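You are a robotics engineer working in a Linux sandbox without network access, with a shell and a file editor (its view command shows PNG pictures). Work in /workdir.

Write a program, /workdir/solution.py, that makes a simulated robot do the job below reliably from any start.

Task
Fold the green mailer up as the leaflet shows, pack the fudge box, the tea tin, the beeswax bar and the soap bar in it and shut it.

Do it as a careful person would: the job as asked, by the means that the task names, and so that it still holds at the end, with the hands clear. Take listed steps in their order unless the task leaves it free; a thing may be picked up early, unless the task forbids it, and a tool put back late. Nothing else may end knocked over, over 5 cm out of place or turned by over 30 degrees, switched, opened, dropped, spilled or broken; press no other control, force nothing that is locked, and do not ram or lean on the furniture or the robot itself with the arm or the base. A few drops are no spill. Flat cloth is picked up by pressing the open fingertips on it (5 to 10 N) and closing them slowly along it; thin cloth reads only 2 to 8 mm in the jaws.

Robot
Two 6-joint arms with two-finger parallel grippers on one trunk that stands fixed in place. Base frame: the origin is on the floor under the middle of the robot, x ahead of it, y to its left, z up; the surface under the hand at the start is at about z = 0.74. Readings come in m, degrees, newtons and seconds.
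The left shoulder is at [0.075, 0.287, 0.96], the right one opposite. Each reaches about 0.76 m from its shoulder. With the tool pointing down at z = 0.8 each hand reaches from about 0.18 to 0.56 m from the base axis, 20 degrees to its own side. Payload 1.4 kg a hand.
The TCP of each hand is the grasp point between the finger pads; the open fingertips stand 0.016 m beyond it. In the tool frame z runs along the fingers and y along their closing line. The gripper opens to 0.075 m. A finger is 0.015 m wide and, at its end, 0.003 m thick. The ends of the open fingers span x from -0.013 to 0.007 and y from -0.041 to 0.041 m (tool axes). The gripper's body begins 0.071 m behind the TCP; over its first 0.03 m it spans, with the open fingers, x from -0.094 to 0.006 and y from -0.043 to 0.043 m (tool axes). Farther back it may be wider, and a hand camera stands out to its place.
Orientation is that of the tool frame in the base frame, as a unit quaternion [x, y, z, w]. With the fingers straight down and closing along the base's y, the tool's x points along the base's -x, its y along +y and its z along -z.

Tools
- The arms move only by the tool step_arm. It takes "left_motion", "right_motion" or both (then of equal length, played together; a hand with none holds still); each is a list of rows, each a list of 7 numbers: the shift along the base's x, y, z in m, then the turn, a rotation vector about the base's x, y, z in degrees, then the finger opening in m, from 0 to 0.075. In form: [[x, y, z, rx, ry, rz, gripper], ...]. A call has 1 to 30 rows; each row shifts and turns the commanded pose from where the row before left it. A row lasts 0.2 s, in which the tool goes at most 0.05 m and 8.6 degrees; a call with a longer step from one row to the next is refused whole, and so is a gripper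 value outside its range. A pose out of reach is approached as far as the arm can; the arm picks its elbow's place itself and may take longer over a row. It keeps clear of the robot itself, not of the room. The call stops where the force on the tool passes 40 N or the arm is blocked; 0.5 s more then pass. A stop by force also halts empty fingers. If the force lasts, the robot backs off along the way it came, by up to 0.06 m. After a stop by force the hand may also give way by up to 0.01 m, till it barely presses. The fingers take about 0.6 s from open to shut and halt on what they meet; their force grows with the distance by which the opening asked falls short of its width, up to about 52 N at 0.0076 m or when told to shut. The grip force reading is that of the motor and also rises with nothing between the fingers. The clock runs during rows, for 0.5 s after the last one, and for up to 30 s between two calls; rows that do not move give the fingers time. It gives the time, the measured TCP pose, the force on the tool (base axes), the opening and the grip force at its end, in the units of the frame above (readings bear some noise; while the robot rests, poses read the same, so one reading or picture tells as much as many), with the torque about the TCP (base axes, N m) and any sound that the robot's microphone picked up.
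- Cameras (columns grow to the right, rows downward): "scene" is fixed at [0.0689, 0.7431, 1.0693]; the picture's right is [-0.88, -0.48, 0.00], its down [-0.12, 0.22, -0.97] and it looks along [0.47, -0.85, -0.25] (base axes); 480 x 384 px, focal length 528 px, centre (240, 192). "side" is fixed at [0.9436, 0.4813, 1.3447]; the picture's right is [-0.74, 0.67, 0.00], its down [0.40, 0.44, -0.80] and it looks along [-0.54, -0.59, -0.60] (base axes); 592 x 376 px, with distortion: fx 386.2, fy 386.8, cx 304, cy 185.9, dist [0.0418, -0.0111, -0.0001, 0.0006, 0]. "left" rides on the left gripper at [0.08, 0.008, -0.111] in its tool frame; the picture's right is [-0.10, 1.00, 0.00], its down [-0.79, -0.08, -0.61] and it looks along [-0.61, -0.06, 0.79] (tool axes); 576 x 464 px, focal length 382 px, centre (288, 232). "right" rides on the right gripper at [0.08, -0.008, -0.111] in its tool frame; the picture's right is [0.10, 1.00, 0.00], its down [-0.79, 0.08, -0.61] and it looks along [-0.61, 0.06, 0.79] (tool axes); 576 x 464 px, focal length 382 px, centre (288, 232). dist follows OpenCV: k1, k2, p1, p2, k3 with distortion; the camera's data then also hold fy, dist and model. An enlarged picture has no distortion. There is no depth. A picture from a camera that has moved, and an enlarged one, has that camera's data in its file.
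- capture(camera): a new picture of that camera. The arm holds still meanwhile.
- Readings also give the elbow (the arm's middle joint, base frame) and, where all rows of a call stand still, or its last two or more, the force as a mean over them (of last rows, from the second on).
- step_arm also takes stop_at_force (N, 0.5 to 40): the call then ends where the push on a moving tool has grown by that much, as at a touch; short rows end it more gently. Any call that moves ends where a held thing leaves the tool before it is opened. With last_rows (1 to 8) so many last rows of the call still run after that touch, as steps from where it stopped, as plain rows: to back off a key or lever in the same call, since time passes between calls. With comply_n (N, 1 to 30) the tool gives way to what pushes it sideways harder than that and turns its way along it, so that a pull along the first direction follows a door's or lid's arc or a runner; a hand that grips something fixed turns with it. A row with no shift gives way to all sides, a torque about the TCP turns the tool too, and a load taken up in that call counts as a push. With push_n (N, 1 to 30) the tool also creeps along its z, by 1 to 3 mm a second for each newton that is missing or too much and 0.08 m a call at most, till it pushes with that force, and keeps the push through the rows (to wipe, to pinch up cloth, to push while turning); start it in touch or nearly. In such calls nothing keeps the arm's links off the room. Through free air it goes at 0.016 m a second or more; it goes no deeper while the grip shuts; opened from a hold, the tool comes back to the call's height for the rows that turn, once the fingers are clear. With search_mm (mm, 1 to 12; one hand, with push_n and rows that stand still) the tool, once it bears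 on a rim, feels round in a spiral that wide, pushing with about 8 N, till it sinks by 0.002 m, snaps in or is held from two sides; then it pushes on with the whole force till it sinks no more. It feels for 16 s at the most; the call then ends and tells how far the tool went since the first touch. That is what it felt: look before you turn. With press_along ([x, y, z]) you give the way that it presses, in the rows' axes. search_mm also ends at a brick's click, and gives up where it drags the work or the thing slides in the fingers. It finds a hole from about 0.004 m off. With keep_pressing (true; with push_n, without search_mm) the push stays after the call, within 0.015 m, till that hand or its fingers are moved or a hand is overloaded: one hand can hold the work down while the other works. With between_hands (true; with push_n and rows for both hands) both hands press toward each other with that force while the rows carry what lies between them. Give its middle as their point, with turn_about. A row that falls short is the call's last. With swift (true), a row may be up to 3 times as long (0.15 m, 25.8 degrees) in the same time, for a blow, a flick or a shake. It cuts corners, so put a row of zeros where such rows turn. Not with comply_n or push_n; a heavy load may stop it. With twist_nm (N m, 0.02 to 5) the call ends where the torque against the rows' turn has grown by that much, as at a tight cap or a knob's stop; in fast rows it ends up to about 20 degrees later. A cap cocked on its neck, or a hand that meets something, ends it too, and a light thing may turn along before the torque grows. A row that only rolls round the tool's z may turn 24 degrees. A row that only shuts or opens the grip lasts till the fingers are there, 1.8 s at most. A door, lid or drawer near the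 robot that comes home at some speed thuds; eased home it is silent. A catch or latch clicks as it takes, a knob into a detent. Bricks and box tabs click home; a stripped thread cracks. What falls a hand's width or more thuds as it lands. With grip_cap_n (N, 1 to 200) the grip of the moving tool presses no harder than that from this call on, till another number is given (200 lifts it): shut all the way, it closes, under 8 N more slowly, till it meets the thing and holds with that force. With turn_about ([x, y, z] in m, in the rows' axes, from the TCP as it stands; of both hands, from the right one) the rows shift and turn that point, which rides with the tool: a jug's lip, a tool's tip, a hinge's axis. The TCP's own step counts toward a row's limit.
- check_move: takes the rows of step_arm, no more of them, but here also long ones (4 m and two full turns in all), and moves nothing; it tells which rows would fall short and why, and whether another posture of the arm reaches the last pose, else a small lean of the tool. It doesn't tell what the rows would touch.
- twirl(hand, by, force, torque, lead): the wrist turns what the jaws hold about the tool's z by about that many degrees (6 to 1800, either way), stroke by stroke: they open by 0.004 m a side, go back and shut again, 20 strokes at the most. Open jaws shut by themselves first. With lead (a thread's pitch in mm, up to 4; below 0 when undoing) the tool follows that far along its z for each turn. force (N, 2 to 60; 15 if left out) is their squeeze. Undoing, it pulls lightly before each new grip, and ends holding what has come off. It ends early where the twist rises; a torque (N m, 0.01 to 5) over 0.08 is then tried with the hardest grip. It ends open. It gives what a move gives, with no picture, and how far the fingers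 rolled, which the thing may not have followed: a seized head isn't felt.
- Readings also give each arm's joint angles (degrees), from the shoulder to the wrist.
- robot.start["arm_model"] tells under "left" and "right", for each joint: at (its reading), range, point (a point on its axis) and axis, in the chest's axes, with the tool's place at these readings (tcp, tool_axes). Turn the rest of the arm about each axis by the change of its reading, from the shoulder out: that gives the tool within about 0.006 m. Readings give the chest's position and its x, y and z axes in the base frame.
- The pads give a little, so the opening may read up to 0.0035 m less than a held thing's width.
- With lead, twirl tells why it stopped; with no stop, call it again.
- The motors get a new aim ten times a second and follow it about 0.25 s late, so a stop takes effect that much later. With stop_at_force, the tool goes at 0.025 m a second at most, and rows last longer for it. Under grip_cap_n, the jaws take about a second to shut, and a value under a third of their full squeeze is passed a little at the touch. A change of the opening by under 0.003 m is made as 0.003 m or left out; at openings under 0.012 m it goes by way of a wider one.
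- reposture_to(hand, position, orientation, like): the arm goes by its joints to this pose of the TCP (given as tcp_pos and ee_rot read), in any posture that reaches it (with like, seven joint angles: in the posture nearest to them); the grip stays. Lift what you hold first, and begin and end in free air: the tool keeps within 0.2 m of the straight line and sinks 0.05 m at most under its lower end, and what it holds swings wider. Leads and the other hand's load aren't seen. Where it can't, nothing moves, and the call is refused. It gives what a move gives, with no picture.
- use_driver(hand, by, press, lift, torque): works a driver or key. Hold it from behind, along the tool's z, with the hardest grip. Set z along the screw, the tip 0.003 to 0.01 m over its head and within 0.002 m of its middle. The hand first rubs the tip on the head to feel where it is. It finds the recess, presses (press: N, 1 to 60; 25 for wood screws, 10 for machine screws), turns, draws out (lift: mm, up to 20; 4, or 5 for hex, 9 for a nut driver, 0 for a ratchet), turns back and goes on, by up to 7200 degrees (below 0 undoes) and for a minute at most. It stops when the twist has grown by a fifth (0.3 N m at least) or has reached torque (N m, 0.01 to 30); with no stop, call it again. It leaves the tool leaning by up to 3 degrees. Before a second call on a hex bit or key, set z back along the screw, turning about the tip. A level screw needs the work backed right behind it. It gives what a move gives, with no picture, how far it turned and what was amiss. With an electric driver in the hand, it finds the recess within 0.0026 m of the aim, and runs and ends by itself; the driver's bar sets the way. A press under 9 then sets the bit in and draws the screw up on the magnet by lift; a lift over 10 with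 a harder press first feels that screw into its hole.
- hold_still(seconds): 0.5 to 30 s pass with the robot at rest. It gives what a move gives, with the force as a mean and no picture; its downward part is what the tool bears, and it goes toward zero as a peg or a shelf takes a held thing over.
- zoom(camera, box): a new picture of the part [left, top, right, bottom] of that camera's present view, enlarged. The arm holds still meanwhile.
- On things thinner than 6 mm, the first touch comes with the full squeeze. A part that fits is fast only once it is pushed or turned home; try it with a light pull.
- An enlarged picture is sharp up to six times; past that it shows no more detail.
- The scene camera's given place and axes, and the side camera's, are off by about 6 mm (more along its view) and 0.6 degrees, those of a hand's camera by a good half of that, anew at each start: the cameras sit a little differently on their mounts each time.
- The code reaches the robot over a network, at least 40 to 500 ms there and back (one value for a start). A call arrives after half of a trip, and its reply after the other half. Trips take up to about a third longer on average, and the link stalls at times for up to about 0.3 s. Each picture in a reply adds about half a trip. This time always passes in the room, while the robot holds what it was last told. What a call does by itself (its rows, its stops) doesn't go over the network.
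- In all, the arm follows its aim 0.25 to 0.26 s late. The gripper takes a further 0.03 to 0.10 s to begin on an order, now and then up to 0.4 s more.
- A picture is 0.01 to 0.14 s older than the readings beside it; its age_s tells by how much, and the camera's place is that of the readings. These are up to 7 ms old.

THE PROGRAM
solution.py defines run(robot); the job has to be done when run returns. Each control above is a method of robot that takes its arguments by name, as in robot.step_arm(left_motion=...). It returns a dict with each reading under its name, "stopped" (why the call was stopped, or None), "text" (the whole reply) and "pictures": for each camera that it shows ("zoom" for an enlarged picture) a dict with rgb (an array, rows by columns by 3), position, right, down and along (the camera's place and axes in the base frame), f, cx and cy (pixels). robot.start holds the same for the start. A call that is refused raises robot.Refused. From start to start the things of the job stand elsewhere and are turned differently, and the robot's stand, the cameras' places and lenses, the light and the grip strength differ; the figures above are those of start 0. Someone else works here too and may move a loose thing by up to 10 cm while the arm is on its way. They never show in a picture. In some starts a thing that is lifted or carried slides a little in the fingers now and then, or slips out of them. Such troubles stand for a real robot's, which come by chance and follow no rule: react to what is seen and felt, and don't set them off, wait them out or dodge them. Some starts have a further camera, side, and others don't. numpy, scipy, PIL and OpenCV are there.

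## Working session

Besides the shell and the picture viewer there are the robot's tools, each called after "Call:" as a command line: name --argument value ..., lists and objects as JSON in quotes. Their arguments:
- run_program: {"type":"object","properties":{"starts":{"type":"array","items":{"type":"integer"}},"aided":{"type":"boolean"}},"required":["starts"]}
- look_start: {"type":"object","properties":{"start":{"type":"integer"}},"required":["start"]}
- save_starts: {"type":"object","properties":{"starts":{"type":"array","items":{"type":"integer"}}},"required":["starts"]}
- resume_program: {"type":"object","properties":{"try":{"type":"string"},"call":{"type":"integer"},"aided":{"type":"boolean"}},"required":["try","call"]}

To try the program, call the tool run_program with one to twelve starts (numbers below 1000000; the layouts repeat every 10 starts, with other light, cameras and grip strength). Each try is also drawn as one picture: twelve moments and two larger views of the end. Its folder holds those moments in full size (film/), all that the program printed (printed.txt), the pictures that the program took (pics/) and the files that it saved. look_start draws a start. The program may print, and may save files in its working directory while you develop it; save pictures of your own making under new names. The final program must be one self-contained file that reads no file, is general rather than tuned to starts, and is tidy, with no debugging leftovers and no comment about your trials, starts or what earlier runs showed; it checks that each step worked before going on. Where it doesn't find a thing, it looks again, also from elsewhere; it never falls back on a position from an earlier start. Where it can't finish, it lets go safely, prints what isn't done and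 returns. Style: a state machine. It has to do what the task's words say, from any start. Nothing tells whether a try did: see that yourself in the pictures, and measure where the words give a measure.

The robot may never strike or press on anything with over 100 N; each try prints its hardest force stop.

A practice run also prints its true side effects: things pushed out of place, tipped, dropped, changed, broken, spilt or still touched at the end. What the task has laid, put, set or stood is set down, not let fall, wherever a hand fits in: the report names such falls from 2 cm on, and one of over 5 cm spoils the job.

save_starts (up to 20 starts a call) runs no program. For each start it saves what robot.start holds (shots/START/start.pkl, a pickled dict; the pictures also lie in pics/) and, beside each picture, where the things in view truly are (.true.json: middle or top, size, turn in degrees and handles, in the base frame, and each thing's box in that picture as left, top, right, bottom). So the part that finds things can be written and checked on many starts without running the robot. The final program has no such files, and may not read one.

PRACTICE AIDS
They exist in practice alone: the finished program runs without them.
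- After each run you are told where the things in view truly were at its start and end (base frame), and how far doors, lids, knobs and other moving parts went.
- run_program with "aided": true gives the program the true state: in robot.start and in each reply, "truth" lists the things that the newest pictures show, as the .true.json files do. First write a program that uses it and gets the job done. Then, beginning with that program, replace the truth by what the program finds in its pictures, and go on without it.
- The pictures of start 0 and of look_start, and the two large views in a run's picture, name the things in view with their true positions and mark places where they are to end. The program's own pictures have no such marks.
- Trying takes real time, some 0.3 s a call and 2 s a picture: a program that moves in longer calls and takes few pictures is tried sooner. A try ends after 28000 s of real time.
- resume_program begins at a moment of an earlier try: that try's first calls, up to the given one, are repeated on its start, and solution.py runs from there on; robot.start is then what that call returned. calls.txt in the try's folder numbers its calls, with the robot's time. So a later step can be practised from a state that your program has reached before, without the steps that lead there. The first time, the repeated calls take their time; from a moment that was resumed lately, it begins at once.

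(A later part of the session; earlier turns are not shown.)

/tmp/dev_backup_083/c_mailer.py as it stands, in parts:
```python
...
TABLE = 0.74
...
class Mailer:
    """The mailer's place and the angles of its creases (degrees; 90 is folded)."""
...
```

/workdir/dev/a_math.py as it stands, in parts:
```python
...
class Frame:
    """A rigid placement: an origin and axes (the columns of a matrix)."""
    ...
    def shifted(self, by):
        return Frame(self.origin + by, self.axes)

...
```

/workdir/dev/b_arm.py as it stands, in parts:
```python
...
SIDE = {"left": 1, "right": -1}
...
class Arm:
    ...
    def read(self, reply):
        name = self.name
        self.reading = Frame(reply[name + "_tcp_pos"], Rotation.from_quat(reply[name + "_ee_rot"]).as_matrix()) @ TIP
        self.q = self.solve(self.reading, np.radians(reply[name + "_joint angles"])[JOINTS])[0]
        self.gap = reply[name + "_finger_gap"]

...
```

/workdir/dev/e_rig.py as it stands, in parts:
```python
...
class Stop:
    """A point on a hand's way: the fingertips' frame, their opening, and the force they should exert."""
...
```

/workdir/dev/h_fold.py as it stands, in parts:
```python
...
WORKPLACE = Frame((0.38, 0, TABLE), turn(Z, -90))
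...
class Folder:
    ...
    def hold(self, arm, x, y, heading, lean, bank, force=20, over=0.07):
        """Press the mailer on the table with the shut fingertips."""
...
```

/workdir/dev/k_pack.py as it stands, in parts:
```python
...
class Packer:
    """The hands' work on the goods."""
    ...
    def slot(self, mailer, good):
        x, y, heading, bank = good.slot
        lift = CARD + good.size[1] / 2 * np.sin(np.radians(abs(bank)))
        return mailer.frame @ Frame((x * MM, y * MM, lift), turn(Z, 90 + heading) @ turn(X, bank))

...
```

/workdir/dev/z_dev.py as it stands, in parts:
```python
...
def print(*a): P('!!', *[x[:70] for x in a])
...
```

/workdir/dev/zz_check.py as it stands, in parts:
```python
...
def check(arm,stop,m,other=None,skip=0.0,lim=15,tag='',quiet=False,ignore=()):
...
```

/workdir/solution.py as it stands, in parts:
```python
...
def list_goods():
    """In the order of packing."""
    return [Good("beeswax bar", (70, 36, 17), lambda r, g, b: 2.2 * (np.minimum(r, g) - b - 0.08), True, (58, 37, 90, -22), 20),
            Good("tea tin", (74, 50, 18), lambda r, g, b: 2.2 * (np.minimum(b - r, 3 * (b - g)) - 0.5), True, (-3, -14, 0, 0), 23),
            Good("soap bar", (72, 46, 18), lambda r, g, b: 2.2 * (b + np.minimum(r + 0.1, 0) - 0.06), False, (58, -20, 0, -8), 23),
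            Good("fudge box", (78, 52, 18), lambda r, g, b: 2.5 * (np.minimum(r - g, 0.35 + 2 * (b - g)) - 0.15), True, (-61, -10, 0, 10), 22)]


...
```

```bash
cd /workdir; cat > lw <<'E'
#!/bin/sh
# verbose log without the side walls' angles
/workdir/lv $1 $2 $3 400 | sed -E 's/ (LfE|LbE|RfE|RbE|Louter|Router|Ltop|Rtop|Linner|Rinner|front|back)=[0-9()-]*//g' | cut -c1-${4:-190}
E
chmod +x lw; ./lw 092 526 700 | head -90
```

```text
== finish_tuck @526 t=942
 [527] .pinch travel l | 393 -7 741 -90.0 tuck=50
 [528] .pinch l [-174.2 71. 169.3] m[-2 0 -2] r0 g40.4 F5 | 393 -7 741 -90.0 tuck=50
 [532] .pinch l [-130.9 71.6 157.8] m[-1 0 3] r1 g40.4 F5 | 393 -7 741 -90.0 tuck=50
 [533] .pinch l [-130.1 70.1 157.5] m[0 -1 3] r1 g2.0 F4 | 394 -7 741 -90.0 tuck=50
 [534] .finish_tuck l [-130.1 67.9 157.1] m[0 -2 2] r1 g2.0 P[0 0 -3] F2 | 394 -7 742 -90.0 tuck=50
 [535] .finish_tuck travel r | 394 -7 742 -90.0 tuck=50
 [536] .finish_tuck r [18.4 64.3 224.9] m[-2 1 -1] r0 g34.3 F7 | 394 -7 741 -90.0 tuck=50
 [537] .finish_tuck r [18.6 61.6 214.3] m[-1 3 -3] r0 g44.3 P[0 0 0] F8 ; l [-130.2 67.6 157.1] m[0 -2 2] r1 g2.0 P[0 1 -3] F1 | 394 -7 741 -90.0 tuck=60
 [538] .finish_tuck r [19.4 55.6 198.5] m[-1 0 -4] r1 g53.3 P[0 0 -4] F5 ; l [-130.6 72.5 157.8] m[0 3 3] r2 g2.0 P[0 1 -2] F2 | 398 -4 742 -92.0 Lwing=2 tuck=82 lid=2
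 [539] .finish_tuck r [21.3 53.8 174. ] m[1 1 -16] r2 g53.4 P[2 0 -5] F5 ; l [-129. 77.5 157.8] m[1 8 3] r4 g2.0 P[-2 1 -2] F3 | 404 -1 742 -95.0 Lwing=5 tuck=112 lid=4
 [540] .finish_tuck r [30.9 60.4 143.3] m[11 10 -36] r6 g50.6 P[0 0 -3] F6 ; l [-128.9 76.2 158.1] m[1 6 3] r4 g2.0 P[-1 0 -2] F1 | 402 -3 742 -94.0 Lwing=4 lid=3 tuck=147
 [541] .finish_tuck r [32.2 56.4 136.9] m[12 6 -33] r5 g44.9 P[0 -1 -3] F6 ; l [-128.8 74.2 157.8] m[1 4 3] r3 g2.0 P[-1 -2 -2] F3 | 401 -3 742 -93.0 Lwing=3 lid=2 tuck=150
 [542] .finish_tuck r [32.7 55.8 134. ] m[13 3 -28] r3 g35.3 P[0 0 -1] F4 ; l [-129.1 72.9 157.9] m[1 3 3] r3 g2.0 P[-1 -2 -2] F2 | 397 -2 742 -95.0 Lwing=4 lid=2 tuck=159
 [543] .finish_tuck r [31.6 51.6 132.5] m[12 -6 -22] r5 g33.1 P[-1 1 2] F7 ; l [-129.8 73.4 157.8] m[0 4 3] r3 g2.0 P[-1 -1 -2] F1 | 391 4 742 -98.0 Lwing=8 tuck=172
 [544] .finish_tuck r [32.4 49.8 132.9] m[12 -14 -17] r7 g33.3 P[-1 2 1] F7 ; l [-127.6 74.7 158.4] m[3 5 4] r4 g2.1 P[-2 -2 -2] F3 | 392 5 742 -101.0 Lwing=10 lid=3 tuck=172
 [545] .finish_tuck r [17.4 53.3 191.4] m[-3 -1 -2] r1 g55.6 F2 | 394 2 741 -96.0 Lwing=6 tuck=100
 [546] .finish_tuck r [19.6 54.7 237. ] m[0 0 1] r1 g52.6 F1 | 393 2 741 -95.0 Lwing=6 tuck=100
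 [547] .release l [-132.3 71.1 156.6] m[-2 1 2] r2 g2.0 F2 | 392 1 742 -95.0 Lwing=5 tuck=100
 [548] .release l [-132.2 70.7 156.7] m[-2 1 2] r1 g30.0 F2 | 392 1 741 -95.0 tuck=100
 [549] .release l [-170.8 68.7 197. ] m[1 -2 1] r0 g30.0 F8 | 392 1 741 -95.0 tuck=100
 [550] .stand_back travel lr | 392 1 741 -95.0
 see 387 8 -95 t0 err [-5 7] -0 sh 0.58 tuck=100
== finish_tuck @553 t=0
== start_wings @553 t=0
 [555] .pinch travel r | 392 1 741 -95.0 tuck=100
 [556] .pinch r [74. -69.2 79.4] m[0 0 -1] r0 g39.6 F3 | 392 1 741 -95.0 tuck=100
 [557] .pinch r [55.9 -69.3 37.3] m[1 -2 -2] r1 g39.6 F1 | 392 1 741 -95.0
 [558] .pinch r [55.3 -69.3 37.2] m[0 -2 -2] r0 g2.4 F3 | 392 1 741 -95.0
 [559] .square_up r [54.3 -70.7 36.6] m[-1 -3 -3] r1 g2.4 F5 | 380 -4 741 -89.0
 [560] .release r [54.4 -70.8 36.6] m[-1 -3 -3] r1 g2.4 F5 | 380 -4 741 -89.0
 [561] .release r [54.1 -71.6 36.6] m[-1 -4 -3] r1 g30.4 F1 | 380 -4 741 -89.0
 [562] .release r [71.3 -69. 106.8] m[-3 0 2] r0 g30.4 F4 | 380 -4 741 -89.0 tuck=100
 [563] .stand_back travel lr | 380 -4 741 -89.0
 see 374 3 -89 t0 err [-6 7] -0 sh 0.58 tuck=99
 [566] .pinch travel lr | 380 -4 741 -89.0
 [567] .pinch l [-173.2 65.2 142.7] m[-1 0 1] r0 g39.9 F3 ; r [172.2 66.3 139.3] m[0 0 -2] r0 g39.6 F6 | 380 -4 741 -89.0
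 [568] .pinch l [-130.2 65.7 126.9] m[0 0 2] r1 g39.9 F1 ; r [129.8 67.2 125.5] m[0 1 1] r0 g39.6 F5 | 380 -4 741 -89.0
 [569] .pinch l [-129.9 65.3 127.1] m[0 0 2] r0 g2.0 F5 ; r [129.8 67. 125.1] m[0 1 0] r0 g2.1 F5 | 383 -4 741 -90.0
 [570] .start_wings l [-125.9 48.3 126.9] m[0 -1 3] r1 g2.0 P[2 1 -3] F3 ; r [125.5 49.6 124.9] m[0 1 1] r1 g2.1 P[0 0 -1] F3 | 383 -4 742 -89.0 Lwing=30 Rwing=30
 [571] .start_wings l [-112.8 36.5 126.8] m[1 -1 3] r0 g2.0 P[2 3 -3] F3 ; r [113.7 37.1 124.7] m[0 0 1] r0 g2.0 P[0 1 -2] F2 | 383 -4 742 -89.0 Lwing=60 Rwing=60
 [572] .start_wings l [-95.5 33.2 126.4] m[0 1 3] r1 g2.0 P[0 1 -3] F5 ; r [95.3 33.7 124.6] m[-1 1 1] r0 g2.0 P[0 -1 -2] F3 | 384 -5 741 -89.0 Lwing=92 Rwing=92
 [573] .start_wings l [-119.3 40.8 127. ] m[0 0 3] r1 g2.0 P[3 3 -4] F7 ; r [119.9 43.2 125.5] m[0 2 2] r1 g2.0 P[0 -1 -1] F4 | 384 -5 742 -89.0 Lwing=47 Rwing=49
 [574] .start_wings l [-119.6 39.1 120.6] m[0 -2 -3] r0 g30.0 F3 ; r [119. 41.8 123.8] m[0 1 0] r0 g30.0 F1 | 384 -5 741 -89.0 Lwing=46 Rwing=47
 [575] .start_wings l [-161. -8.4 149.5] m[2 -1 1] r0 g30.0 F5 ; r [160.6 -5.2 154.1] m[-3 2 5] r1 g30.0 F5 | 384 -5 741 -89.0 Lwing=46 Rwing=47
 [577] .stand_back travel lr | 384 -5 741 -89.0 Lwing=46 Rwing=47
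 see 378 2 -89 t0 err [-6 7] 0 sh 0.57 tuck=99 Lwing=45 Rwing=46
== start_wings @579 t=0
== finish_wings @579 t=0
 [582] .finish_wings travel lr | 384 -5 741 -89.0 Lwing=46 Rwing=47
 [583] .finish_wings l [-129.4 59. 136.3] m[1 1 0] r1 g30.1 F5 ; r [129.9 58.7 136.5] m[0 0 0] r1 g30.6 F5 | 384 -5 741 -89.0 Lwing=46 Rwing=47
 [584] .finish_wings l [-111.3 49.8 136.8] m[0 1 1] r1 g46.0 P[0 -1 0] F5 ; r [111.1 49.4 136.1] m[0 0 0] r1 g46.6 P[0 -1 0] F6 | 384 -5 741 -89.0 Rwing=65 Lwing=66 lid=3
 [585] .finish_wings l [-98.1 47. 136.7] m[0 1 1] r0 g49.0 P[2 0 0] F5 ; r [97.5 46.6 135.9] m[0 0 0] r1 g49.6 P[-1 0 0] F5 | 384 -5 741 -89.0 Rwing=83 Lwing=84 lid=3 tuck=100
 [586] .finish_wings l [-84.5 46.4 136.9] m[0 1 1] r1 g49.0 P[2 0 0] F5 ; r [82.2 45.5 137.1] m[-3 1 1] r1 g49.6 P[-1 0 0] F6 | 384 -5 741 -89.0 Rwing=103 Lwing=103 tuck=100
 [587] .finish_wings l [-74.3 50.4 137.7] m[-3 5 2] r1 g41.7 P[3 0 0] F6 ; r [72.8 49.4 137.4] m[1 4 1] r1 g42.1 P[-2 0 0] F6 | 384 -5 741 -89.0 Rwing=122 Lwing=122 tuck=100
 [588] .finish_wings l [-64.2 53.7 137.6] m[-4 4 1] r1 g31.8 P[3 1 -1] F6 ; r [63.8 53.2 136.9] m[3 4 1] r1 g32.3 P[-2 0 -1] F5 | 384 -5 741 -89.0 Rwing=139 Lwing=140 tuck=99
 [589] .finish_wings l [-54.9 57.4 137.3] m[-2 0 1] r0 g9.3 F2 ; r [55.4 58.9 136.5] m[3 1 0] r0 g12.5 F5 | 382 -6 741 -87.0 Rwing=168 Lwing=172 tuck=99
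 [590] .finish_wings l [-110.3 47.2 134.9] m[0 -1 -1] r0 g51.5 F5 ; r [108.3 46.7 134.8] m[-2 -1 -1] r0 g52.0 F5 | 383 -9 741 -88.0 Rwing=90 Lwing=92
 [591] .finish_wings l [-153.1 49.3 136.8] m[1 -1 0] r0 g47.0 F4 ; r [152.9 49.9 135.2] m[-1 0 -1] r0 g46.0 F4 | 383 -9 741 -88.0 Rwing=90 Lwing=92
 [593] .stand_back travel lr | 383 -9 741 -88.0 Lwing=92 Rwing=90
 see 375 -2 -89 t0 err [-8 7] -1 sh 0.60 tuck=100 Lwing=90 Rwing=90
== finish_wings @595 t=0
== shut_lid @595 t=0
 [596] .shut_lid travel r | 383 -9 741 -88.0 tuck=99 Rwing=90 Lwing=92
 [597] .shut_lid r [17.6 53.5 193.4] m[-2 -2 -1] r1 g41.0 F6 | 383 -9 741 -88.0 tuck=99 Rwing=90 Lwing=92
 [599] .shut_lid r [20.4 36.1 174.7] m[0 4 1] r1 g30.3 P[0 -1 -3] F6 | 383 -9 741 -89.0 tuck=124 lid=9 Rwing=90 Lwing=92
 [600] .shut_lid r [20.5 9.5 159.4] m[0 12 5] r3 g31.2 P[0 -1 -4] F6 | 381 -9 741 -89.0 tuck=129 lid=23 Rwing=90 Lwing=92
 [601] .shut_lid r [20.6 -26.5 128.1] m[1 3 3] r1 g31.3 P[-1 0 -4] F3 | 381 -9 741 -89.0 tuck=125 lid=49 Rwing=90 Lwing=92
 [602] .shut_lid r [21. -36. 113.5] m[1 1 2] r0 g31.2 P[-1 2 -5] F5 | 381 -9 741 -89.0 tuck=124 lid=58 Rwing=90 Lwing=92
 [603] .shut_lid r [21.3 -44.1 93.2] m[1 -3 -6] r1 g31.2 P[2 -3 0] F4 | 381 -9 741 -89.0 tuck=121 lid=70 Rwing=90
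 [604] .shut_lid r [21.7 -47.2 79.3] m[2 -2 -6] r1 g31.2 P[3 -3 0] F5 | 380 -10 741 -89.0 tuck=120 lid=78 Rwing=90
 [605] .shut_lid r [26.2 -53.3 83.7] m[6 -5 -8] r2 g29.4 P[0 0 -1] F5 | 380 -10 741 -89.0 tuck=98 lid=83 Rwing=90
 [606] .shut_lid r [25.6 -54.2 84.1] m[6 -12 1] r3 g13.5 P[-2 2 -8] F11 | 381 -10 741 -89.0 tuck=98 lid=83 Rwing=90
 [607] .shut_lid r [24.1 -54.7 83. ] m[4 -11 9] r3 g13.4 P[-5 2 -14] F18 | 381 -10 741 -89.0 tuck=98 lid=83 Rwing=90
 [608] .shut_lid r [23.7 -54.6 81.7] m[4 -11 16] r4 g13.2 P[-7 3 -24] F27 | 381 -10 741 -89.0 tuck=98 lid=84 Rwing=90
 [609] .shut_lid r [23.7 -56.3 80. ] m[3 -12 15] r4 g13.1 P[-6 3 -31] F34 | 381 -10 741 -89.0 tuck=98 lid=84 Rwing=90
 [610] .shut_lid r [16.8 -47.5 83.7] m[-3 -4 11] r2 g13.8 F3 | 388 -2 741 -89.0 tuck=98 lid=84 Rwing=90
 [611] .shut_lid r [17.8 -43.4 155.1] m[-2 0 2] r2 g13.8 F3 | 388 -2 741 -89.0 tuck=99 lid=52 Rwing=90 Lwing=92
 [612] .stand_back travel lr | 388 -2 741 -89.0 Lwing=92 Rwing=90
 see 381 5 -89 t0 err [-7 7] -0 sh 0.51 lid=53 tuck=99 Lwing=93 Rwing=92
== shut_lid @615 t=0
 [616] .shut_lid travel r | 388 -2 741 -89.0 tuck=99 lid=52 Rwing=90 Lwing=92
 [617] .shut_lid r [21.2 -47.6 130.5] m[1 -3 -3] r1 g41.0 F3 | 388 -2 741 -89.0 tuck=99 lid=52 Rwing=90 Lwing=92
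 [621] .shut_lid r [25.1 20.8 159.2] m[5 -11 -14] r4 g32.5 P[0 1 0] F7 | 409 -4 741 -86.0 tuck=108 lid=36 Rwing=90 Lwing=91
 [622] .shut_lid r [29.1 -7.5 140. ] m[9 -5 -14] r3 g32.4 P[0 0 0] F3 | 409 -4 741 -86.0 tuck=99 lid=50 Rwing=90 Lwing=91
 [623] .shut_lid r [29.7 -32.6 114.6] m[10 -3 -11] r3 g32.4 P[-1 -1 -2] F6 | 409 -4 741 -86.0 tuck=99 lid=64 Rwing=90 Lwing=91
 [624] .shut_lid r [27. -30.8 111.5] m[7 6 0] r2 g32.5 P[-1 -1 -4] F4 | 408 -4 741 -86.0 tuck=99 lid=64 Rwing=90 Lwing=91
 [625] .shut_lid r [24.5 -29. 107.9] m[4 13 9] r3 g32.9 P[-2 -1 -5] F8 | 408 -4 741 -86.0 tuck=99 lid=64 Rwing=90 Lwing=91
 [626] .shut_lid r [17.9 -29.5 107. ] m[-2 16 22] r5 g33.1 P[-2 0 -7] F12 | 410 1 741 -86.0 tuck=102 lid=64 Rwing=90 Lwing=91
 [627] .shut_lid r [12.3 -21.9 113.9] m[-8 27 22] r7 g30.1 P[-3 -2 -10] F12 | 410 1 741 -86.0 tuck=98 lid=65 Rwing=90 Lwing=91
```

```bash
cd /workdir/runs; for d in 079* 080*; do echo "# $d"; sed -E 's/ (Lfront ear|Lback ear|Rfront ear|Rback ear|Louter|Router|Ltop|Rtop|Linner|Rinner|back)=[0-9()-]*//g; s/  */ /g; s/miss/m/; s/ at//' $d/log.txt | cut -c1-170 | grep -i "lid=\|heard" | tail -13; done
```

```text
# 079_start0
see [399.2 -0.4 740.7] -91.9 tilt 0.2 sh 0.44 front=87 lid=3 tuck=99 0.2s
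[452] l [-110.7 51.7 134.4] m [-0.7 1. -1.8] r0 g52.3 ; r at [109. 50.3 134.5] miss [-1. -0.4 -1.8] r0 g51.9 [403, -9, 741] -91.0 Rwing=89 Lwing=88 lid=2
see [405.6 -5.3 740.2] -91.1 tilt 0.1 sh 0.67 front=88 lid=3 tuck=98(98) Lwing=90(88) Rwing=88(89) 0.1s
# 080_start0
[466] r [ 20.5 -26.6 130.8] m [0.5 3.1 5.7] r1 g31.5 P [-2.5 1.4 -6.2] [403, -9, 741] -91.0 tuck=127 lid=48 Rwing=89 front=90 Lwing=88
[467] r [ 20.2 -40.3 108.6] m [ 0.2 -3. -2.7] r1 g31.3 P [-0.7 0.6 -3. ] [403, -9, 741] -91.0 tuck=123 lid=63 Rwing=89 front=90 Lwing=88
[468] r [ 20.3 -46.8 89.9] m [ 0.3 -4.7 -8.4] r2 g31.3 P [ 3.9 -4. 2.5] [403, -9, 741] -91.0 tuck=121 lid=74 front=90 Rwing=89 Lwing=89
[469] r [ 20.5 -48.7 78.7] m [ 0.5 -3.3 -6.3] r1 g30.9 P [ 1.9 -2.8 0.2] [403, -9, 741] -91.0 tuck=120 front=90 lid=80 Rwing=89 Lwing=89
[470] r [ 23.5 -52.8 82.5] m [ 3.5 -4. -8.8] r3 g29.8 P [ 0.1 -0. -0.4] [403, -9, 741] -91.0 tuck=98 lid=85 front=89 Rwing=89 Lwing=89
[471] r [ 23.2 -50.9 72.1] m [ 3.2 -8.2 -10.7] r3 g13.9 P [ 0.6 0.9 -1. ] [403, -9, 741] -91.0 tuck=97 front=89 lid=91 Rwing=89 Lwing=89
[472] r [ 22.7 -52. 70.5] m [ 2.7 -8.2 -3.3] r3 g13.7 P [-1.2 1.5 -7.1] [403, -9, 741] -91.0 tuck=97 front=89 lid=91 Rwing=89 Lwing=89
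[473] r [ 21.3 -50.9 70.4] m [ 1.3 -6.8 5.6] r2 g13.4 P [ -3.4 1.4 -16.2] [403, -9, 741] -91.0 tuck=97 front=89 lid=91 Rwing=89 Lwing=89
[474] r [ 21.9 -54.3 66. ] m [ 1.7 -10.1 1.2] r3 g13.4 P [ -2. 1.6 -22.3] [403, -9, 741] -91.0 tuck=97 front=89 lid=91 Rwing=89 Lwing=89
[475] r [ 16.3 -43.5 77.7] m [-3.7 0.5 5.7] r1 g13.9 [403, -9, 741] -91.0 lid=90 tuck=97 front=89 Rwing=89 Lwing=89
[476] r [ 15.9 -43.5 159. ] m [-4.1 0.5 7. ] r1 g13.9 [403, -9, 741] -91.0 lid=90 tuck=97 front=89 Rwing=89
see [404.6 -4.1 740.2] -91.6 tilt 0.2 sh 0.29 front=94(89) lid=91(90) tuck=88(97) Lwing=87(89) Rwing=89(89) 0.2s
see [405.4 -9.8 740. ] -91.5 tilt 0.1 sh 0.43 front=88(89) lid=92(90) tuck=88(97) Lwing=87(89) Rwing=90(89) 0.1s
```

```bash
cat > /tmp/t4.py <<'E'
exec(open('/workdir/dev/zz_dry.py').read())
A={'front':89,'back':89}
for h in SIDE: A|={h+' outer':90,h+' top':90,h+' inner':90,h+' front ear':90,h+' back ear':90}
m=Mailer(Frame((.378,0,TABLE),WORKPLACE.axes),A)
for g in list_goods():
    arm=R if g.slot[0]>0 else L; x,y,hd,bk=g.slot
    for dy in (0,6,12):
      for dl in (0,5):
        g.slot=(x,y+dy,hd,bk); fr=Packer.slot(None,m,g)@g.hold(g.lean+dl); out=[]
        for up in (0,0.04,0.08):
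            sl,body,table,od,near=check(arm,Stop(fr.shifted(up*Z),g.size[1]+(0.007)),m,quiet=True,lim=16,ignore=('floor',))
            out.append(f's{sl:.0f} b{body:.0f} '+','.join(f'{d}:{p[:7]}/{n[:4]}' for d,p,n in near[:2]))
        print(g.name[:4],y+dy,g.lean+dl,' | '.join(out))
E
python3 /tmp/t4.py
```

```text
bees 37 20 s53 b146 8:back/fing,8:right i/rail | s55 b149 9:back/fing,9:lid/fing | s59 b160 10:lid/fing,14:right w/rail
bees 37 25 s50 b145 1:right i/rail,3:right t/rail | s52 b148 9:back/fing,9:lid/fing | s55 b160 10:lid/fing,12:right w/rail
bees 43 20 s55 b152 2:back/fing,5:lid/rail | s57 b155 3:back/fing,3:lid/fing | s60 b166 4:lid/fing,9:right w/rail
bees 43 25 s51 b151 1:right i/rail,2:back/fing | s53 b154 3:back/fing,3:lid/fing | s57 b166 4:lid/fing,6:right w/rail
bees 49 20 s56 b158 -1:back/fing,0:lid/rail | s58 b161 -1:back/fing,-1:lid/fing | s61 b171 -1:lid/fing,5:right w/rail
bees 49 25 s53 b157 -1:back/fing,-1:lid/rail | s55 b160 -1:back/fing,-1:lid/fing | s58 b171 -1:lid/fing,0:right w/rail
tea  -14 23 s53 b41  | s51 b46  | s47 b69 
tea  -14 28 s58 b35 14:front/rail | s56 b36  | s52 b56 
tea  -8 23 s52 b47 16:lid/rail | s50 b52  | s46 b73 
tea  -8 28 s57 b41  | s55 b42  | s51 b60 
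tea  -2 23 s51 b53 10:lid/rail | s49 b58 10:lid/rail | s45 b78 11:lid/fing,11:tuck/rail
tea  -2 28 s56 b47  | s54 b48  | s50 b65 
soap -20 23 s59 b35 9:right i/fing,10:right t/fing | s56 b42 14:right i/fing,16:right t/fing | s48 b67 
soap -20 28 s61 b29 8:front/rail,8:right i/fing | s61 b31 14:right i/fing,16:right t/fing | s54 b53 
soap -14 23 s58 b41 9:right i/fing,10:right t/fing | s55 b47 14:right i/fing,16:right t/fing | s48 b71 
soap -14 28 s62 b35 8:right i/fing,9:right t/fing | s60 b37 14:right i/fing,16:right t/fing | s54 b57 
soap -8 23 s57 b47 9:right i/fing,10:right t/fing | s54 b53 14:right i/fing,16:right t/fing | s48 b75 
soap -8 28 s62 b41 8:right i/fing,9:right t/fing | s59 b42 14:right i/fing,16:right t/fing | s54 b62 
fudg -10 22 s55 b47 6:left in/fing,8:left to/fing | s52 b53 9:left in/fing,11:left to/fing | s45 b77 
fudg -10 27 s60 b40 5:left in/fing,7:left to/fing | s57 b43 9:left in/fing,11:left to/fing | s51 b63 
fudg -4 22 s53 b53 6:left in/fing,8:left to/fing | s51 b59 9:left in/fing,10:lid/rail | s45 b81 11:lid/rail,11:tuck/rail
fudg -4 27 s59 b46 5:left in/fing,7:left to/fing | s56 b48 9:left in/fing,11:left to/fing | s51 b68 
fudg 2 22 s52 b59 4:lid/rail,6:left in/fing | s50 b65 4:lid/rail,7:left wi/fing | s44 b85 5:lid/rail,5:tuck/rail
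fudg 2 27 s57 b52 5:left in/fing,7:left to/fing | s55 b54 9:left in/fing,11:left to/fing | s51 b72 14:lid/fing,14:tuck/fing
```

```bash
cd /workdir/runs; for d in 081*; do echo -n "$d $(ls --time-style=+%T -l $d | awk '{print $6}' | grep -v 00:00:00 | sort | sed -n '2p;$p' | tr '\n' ' '); "; done; cd ..; cat dev/f_calib.py dev/g_place.py
```

```text
081_start11 18:27:34 18:27:49 ; 081_start12 18:27:04 18:27:19 ; 081_start13 18:27:19 18:27:33 ; 081_start14 18:27:20 18:27:35 ; 081_start15 18:27:20 18:27:34 ; 081_start16 18:27:03 18:27:19 ; 081_start17 18:27:20 18:27:35 ; 081_start18 18:27:34 18:27:50 ; 081_start19 18:27:04 18:27:20 ; 081_start20 18:27:03 18:27:19 ; 

# ---------------------------------------------------------------- learning the arms' errors

# How the left hand looks at the blank: heading, lean, bank, height, and the x and y of the aim from the blank's middle.
SURVEY_POSES = [(-45, -10, 0, 0.18, 0, 0), (-90, 0, 15, 0.12, -0.04, 0.08), (-125, 10, -15, 0.08, 0, -0.04),
                (-70, 25, -10, 0.1, 0.05, 0), (-10, 15, 20, 0.08, -0.04, -0.06), (30, 0, -15, 0.1, 0.02, 0.08),
                (0, -15, 0, 0.07, -0.05, 0.1), (-60, 0, -25, 0.07, 0.06, 0.1)]


class Survey:
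    """Views of the flat blank, from which the errors of the arms and the fixed cameras are found."""
    SCATTER = np.r_[[0.0004] * 3, [0.0015] * 3]
    FIXED_SPREAD = np.r_[[0.007] * 3, np.radians([0.6] * 3)]

    def __init__(self, rig):
        self.rig, self.places, self.sights = rig, [], []
        self.tips = {name: [] for name in SIDE}

    def begin(self, mailer):
        """The blank lies in a new place from here on."""
        self.places.append(mailer.frame)

    def add(self, name, view, scales=COARSE):
        """Find a view's camera from the blank in it; tells whether that worked."""
        if name in SIDE:
            arm = self.rig.arms[name]
            tips = find_fingertips(view, view.project(arm.tip @ fingertip_marks(view.gap)))
            if tips is not None:
                self.tips[name].append((view.gap, (tips - view.centre) / view.f))
        view.spread = np.repeat([0.02, 0.06], 3)
        _, (share,), information = fit([view], Mailer(self.places[-1]), scales=scales)
        if share < (0.5 if name in SIDE else 0.25):
            return False
        covariance = np.linalg.inv(information[-6:, -6:] + np.eye(6)) + np.diag(self.SCATTER ** 2)
        root = np.linalg.cholesky(np.linalg.inv(covariance)).T
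        posture = (view.q, view.lag, self.rig.arms[name].gravity(view.q)) if name in SIDE else None
        self.sights.append((name, len(self.places) - 1, self.places[-1].inverse() @ view.frame, root, posture))
        return True

    def stand(self, arm, heading, lean, bank, height, x, y):
        """A pose from which the hand's camera sees the blank; None if the arm cannot get there."""
        axes = aim(arm.side * heading, lean, arm.side * bank)
        sight, eye = axes @ vec(-0.36, 0, 0.93), axes @ arm.mount.origin
        frame = Frame(self.places[-1].origin + vec(x, arm.side * y, 0) + sight * (height + eye[2]) / sight[2] - eye, axes)
        for _ in range(12):
            if arm.comfort(frame) > 3 and frame.origin[0] < 0.56:
                return Stop(frame, OPEN)
            frame = frame.shifted(0.015 * unit((vec(0.3, arm.side * 0.15, 0) - frame.origin) * (X + Y)))
        return None

    def tour(self, poses):
        """Look at the blank from several poses with each hand, learning after each look."""
        rig = self.rig
        aside = {arm: Stop(Frame((0.3, arm.side * 0.36, HIGH), aim(0, 5)), OPEN) for arm in rig.arms.values()}
        rig.travel(aside)
        for arm in rig.arms.values():
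            for pose in poses:
                stop = self.stand(arm, *pose)
                if stop:
                    rig.move({arm: stop}, 0.2, rest=2)
                    rig.settle(arm, within=0.002)
                    self.add(arm.name, rig.look(arm))
                    self.solve()
            rig.move({arm: aside[arm]}, 0.2, rest=0)

    def count(self, name):
        return sum(sight[0] == name for sight in self.sights)

    def misses(self, name, error, places):
        """How far one camera's sights are from what the error terms predict, in spreads."""
        arm, rows = self.rig.arms.get(name), []
        if arm:
            mount = arm.true_mount(error)
            rows.append(error / ERROR_SPREAD)
            if self.tips[name]:
                gap, seen = (np.median(values, 0) for values in zip(*self.tips[name]))
                local = mount.inverse() @ fingertip_marks(gap)
                rows.append((local[:, :2] / local[:, 2:] - seen).ravel() / 0.0015)
        else:
            frame = camera_frame(self.rig.fixed[name]).nudged(error)
            rows.append(error / self.FIXED_SPREAD)
        for camera, place, relative, root, posture in self.sights:
            if camera == name:
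                if arm:
                    frame = arm.true_tip(posture[0], posture[1], error, posture[2]) @ mount
                miss = root @ frame.minus(places[place] @ relative)
                rows.append(miss / (1 + miss @ miss / 40) ** 0.25)
        return np.concatenate(rows)

    def solve(self):
        """Find all errors and the blank's places together; returns the blank's last place."""
        rig = self.rig
        for _ in range(4):
            errors = {name: arm.error for name, arm in rig.arms.items()} | rig.corrections
            shared = 3 * len(self.places)
            size = shared + sum(map(len, errors.values()))
            normal, pull, at = np.diag([1 / 0.1 ** 2] * shared + [0.0] * (size - shared)), np.zeros(size), shared
            spans = {}
            for name, error in errors.items():
                def misses(step, name=name, error=error):
                    return self.misses(name, error + step[shared:], self.moved(step[:shared]))
                now = misses(np.zeros(shared + len(error)))
                slopes = np.array([misses(step) - now for step in np.eye(shared + len(error)) * 1e-6]) / 1e-6
                spans[name] = np.r_[at:at + len(error)]
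                columns, at = np.r_[:shared, spans[name]], at + len(error)
                normal[np.ix_(columns, columns)] += slopes @ slopes.T
                pull[columns] -= slopes @ now
            step = np.linalg.solve(normal, pull)
            self.places = self.moved(step[:shared])
            for name, error in errors.items():
                error += step[spans[name]]
            if np.abs(step).max() < 3e-4:
                break
        return Mailer(self.places[-1])

    def moved(self, steps):
        return [place.nudged(vec(x, y, 0, 0, 0, a)) for place, (x, y, a) in zip(self.places, steps.reshape(-1, 3))]


# ---------------------------------------------------------------- shoving the blank into place
# Points of the table's plane are complex numbers here, and so are turns.

CENTROID, GYRATION = 0.0666j, 0.18
# Places on the blank's right half where a finger can push (mm), and the way each edge faces (degrees).
PUSH_SPOTS = [(35, -129.5, -90), (85, -129.5, -90), (135, -125, -87), (166.5, -98, 0), (210, -62.5, -87), (238.5, 0, 0),
              (210, 62.5, 87), (166.5, 98, 0), (143, 174, -29), (150.3, 210, 0), (130, 241.2, 70.5), (92, 283, 0),
              (15, 315.8, 90), (55, 315.8, 90)]


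def flat(point):
    return point[..., 0] + 1j * point[..., 1]


def upright(point, height):
    return vec(point.real, point.imag, height)


class Shover:
    """Plans pushes on the flat blank's edges. Each push turns the blank about a fixed centre."""

    def __init__(self, rig):
        self.rig = rig
        rows = []
        for x, y, facing in PUSH_SPOTS + [(-x, y, 180 - facing) for x, y, facing in PUSH_SPOTS]:
            spot, inward = (x + 1j * y) * MM, -np.exp(1j * np.radians(facing))
            for slant in (-12, 0, 12):
                force = inward * np.exp(1j * np.radians(slant))
                rate = ((spot - CENTROID).conjugate() * force).imag / GYRATION ** 2 + 1e-6
                pivot = CENTROID + 1j * force / rate
                for length in (0.014, 0.02, 0.03, 0.045, 0.07, 0.1, 0.14):
                    rows.append((spot, inward, pivot, np.sign(rate) * length / abs(spot - pivot)))
        self.spot, self.inward, self.pivot, angle = np.array(rows).T
        self.angle = angle.real
        self.hull = flat(cv2.convexHull(np.float32(PATTERN.edge))[:, 0])

    def after(self, place, facing, share, pushes=slice(None)):
        """Where the blank lies, and how it is turned, after a share of the pushes."""
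        spin = np.exp(1j * self.angle[pushes] * share)
        return place + facing * self.pivot[pushes] * (1 - spin), facing * spin

    def plan(self, frame, target, obstacles):
        """The first of the few pushes that bring the blank nearest to the target."""
        place, facing = np.array([flat(frame.origin)]), np.array([flat(frame.axes[:, 0])])
        extent = (place + facing * self.hull).real
        near, far = min(extent.min() - 0.003, 0.16), max(extent.max() + 0.003, target.origin[0] + 0.335)
        shoulders = np.array([flat(arm.points[0]) for arm in self.rig.arms.values()])
        first, best = None, (np.inf, None)
        for depth in range(5):
            allowed = np.abs(self.angle) < 0.7
            for share in (0, 0.5, 1):
                places, facings = self.after(place[:, None], facing[:, None], share)
                finger = places + facings * self.spot
                reach = np.abs(finger[..., None] - shoulders).min(-1)
                extent = (places[..., None] + facings[..., None] * self.hull).real
                allowed = allowed & (finger.real > target.origin[0] - 0.04) & (reach < 0.53) & (extent.min(-1) > near)
                allowed &= (extent.max(-1) < far) & (places.real > min(target.origin[0] - 0.02, frame.origin[0] - 0.003))
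            cost = (np.abs(places - flat(target.origin)) + 0.25 * np.abs(np.angle(facings / flat(target.axes[:, 0]))))
            for obstacle in obstacles:
                local = (obstacle - places) / facings
                cost += 0.1 * np.clip(1 - PATTERN.distance(np.stack([local.real, local.imag], -1)) / 0.06, 0, 1)
            cost = np.where(allowed, cost, np.inf).ravel()
            order = np.argsort(cost)[:min(3000, allowed.sum())]
            cells = np.c_[places.real.ravel()[order] / 0.012, places.imag.ravel()[order] / 0.012, np.angle(facings.ravel()[order]) / 0.08]
            order = order[np.sort(np.unique(cells.round(), axis=0, return_index=True)[1])[:60]]
            if not len(order):
                break
            first = order if first is None else first[order // len(self.angle)]
            place, facing = places.ravel()[order], facings.ravel()[order]
            best = min(best, (cost[order[0]] + 0.008 * depth, first[0]))
        if best[1] is None:
            raise Trouble("no edge of the blank can be reached")
        return best[1]

    def shove(self, frame, push):
        """Carry out a push; returns the arm and where the blank should now lie."""
        rig, poses = self.rig, [self.after(flat(frame.origin), flat(frame.axes[:, 0]), share, push) for share in np.linspace(0, 1, 5)]
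        place, facing = poses[2]
        middle = upright(place + facing * self.spot[push], TABLE)
        arm = min(rig.arms.values(), key=lambda arm: np.linalg.norm(arm.points[0] - middle))
        along = 1j * self.inward[push]
        along *= np.sign((facing * along / flat(middle - arm.points[0])).real)

        def finger(pose, back, height):
            point = upright(pose[0] + pose[1] * (self.spot[push] - back * self.inward[push]), TABLE + height)
            return arm.outreach(Frame(point, aim(np.angle(pose[1] * along, deg=True))))

        rig.move({arm: [Stop(finger(poses[0], 0.014, 0.08), SHUT), Stop(finger(poses[0], 0.014, 0.012))]}, 0.2)
        rig.settle(arm, within=0.002)
        rig.move({arm: [Stop(finger(poses[0], 0.014, 0), force=-2 * Z)]
                  + [Stop(finger(pose, -0.001, 0), force=-2 * Z) for pose in poses]
                  + [Stop(finger(poses[-1], -0.001, 0), force=-2 * Z), Stop(finger(poses[-1], 0.012, 0.01))]}, 0.06, rest=0)
        rig.move({arm: Stop(finger(poses[-1], 0.012, 0.08))}, 0.2, rest=0)
        return arm, Frame(upright(poses[-1][0], TABLE), turn(Z, np.angle(poses[-1][1], deg=True)))
```

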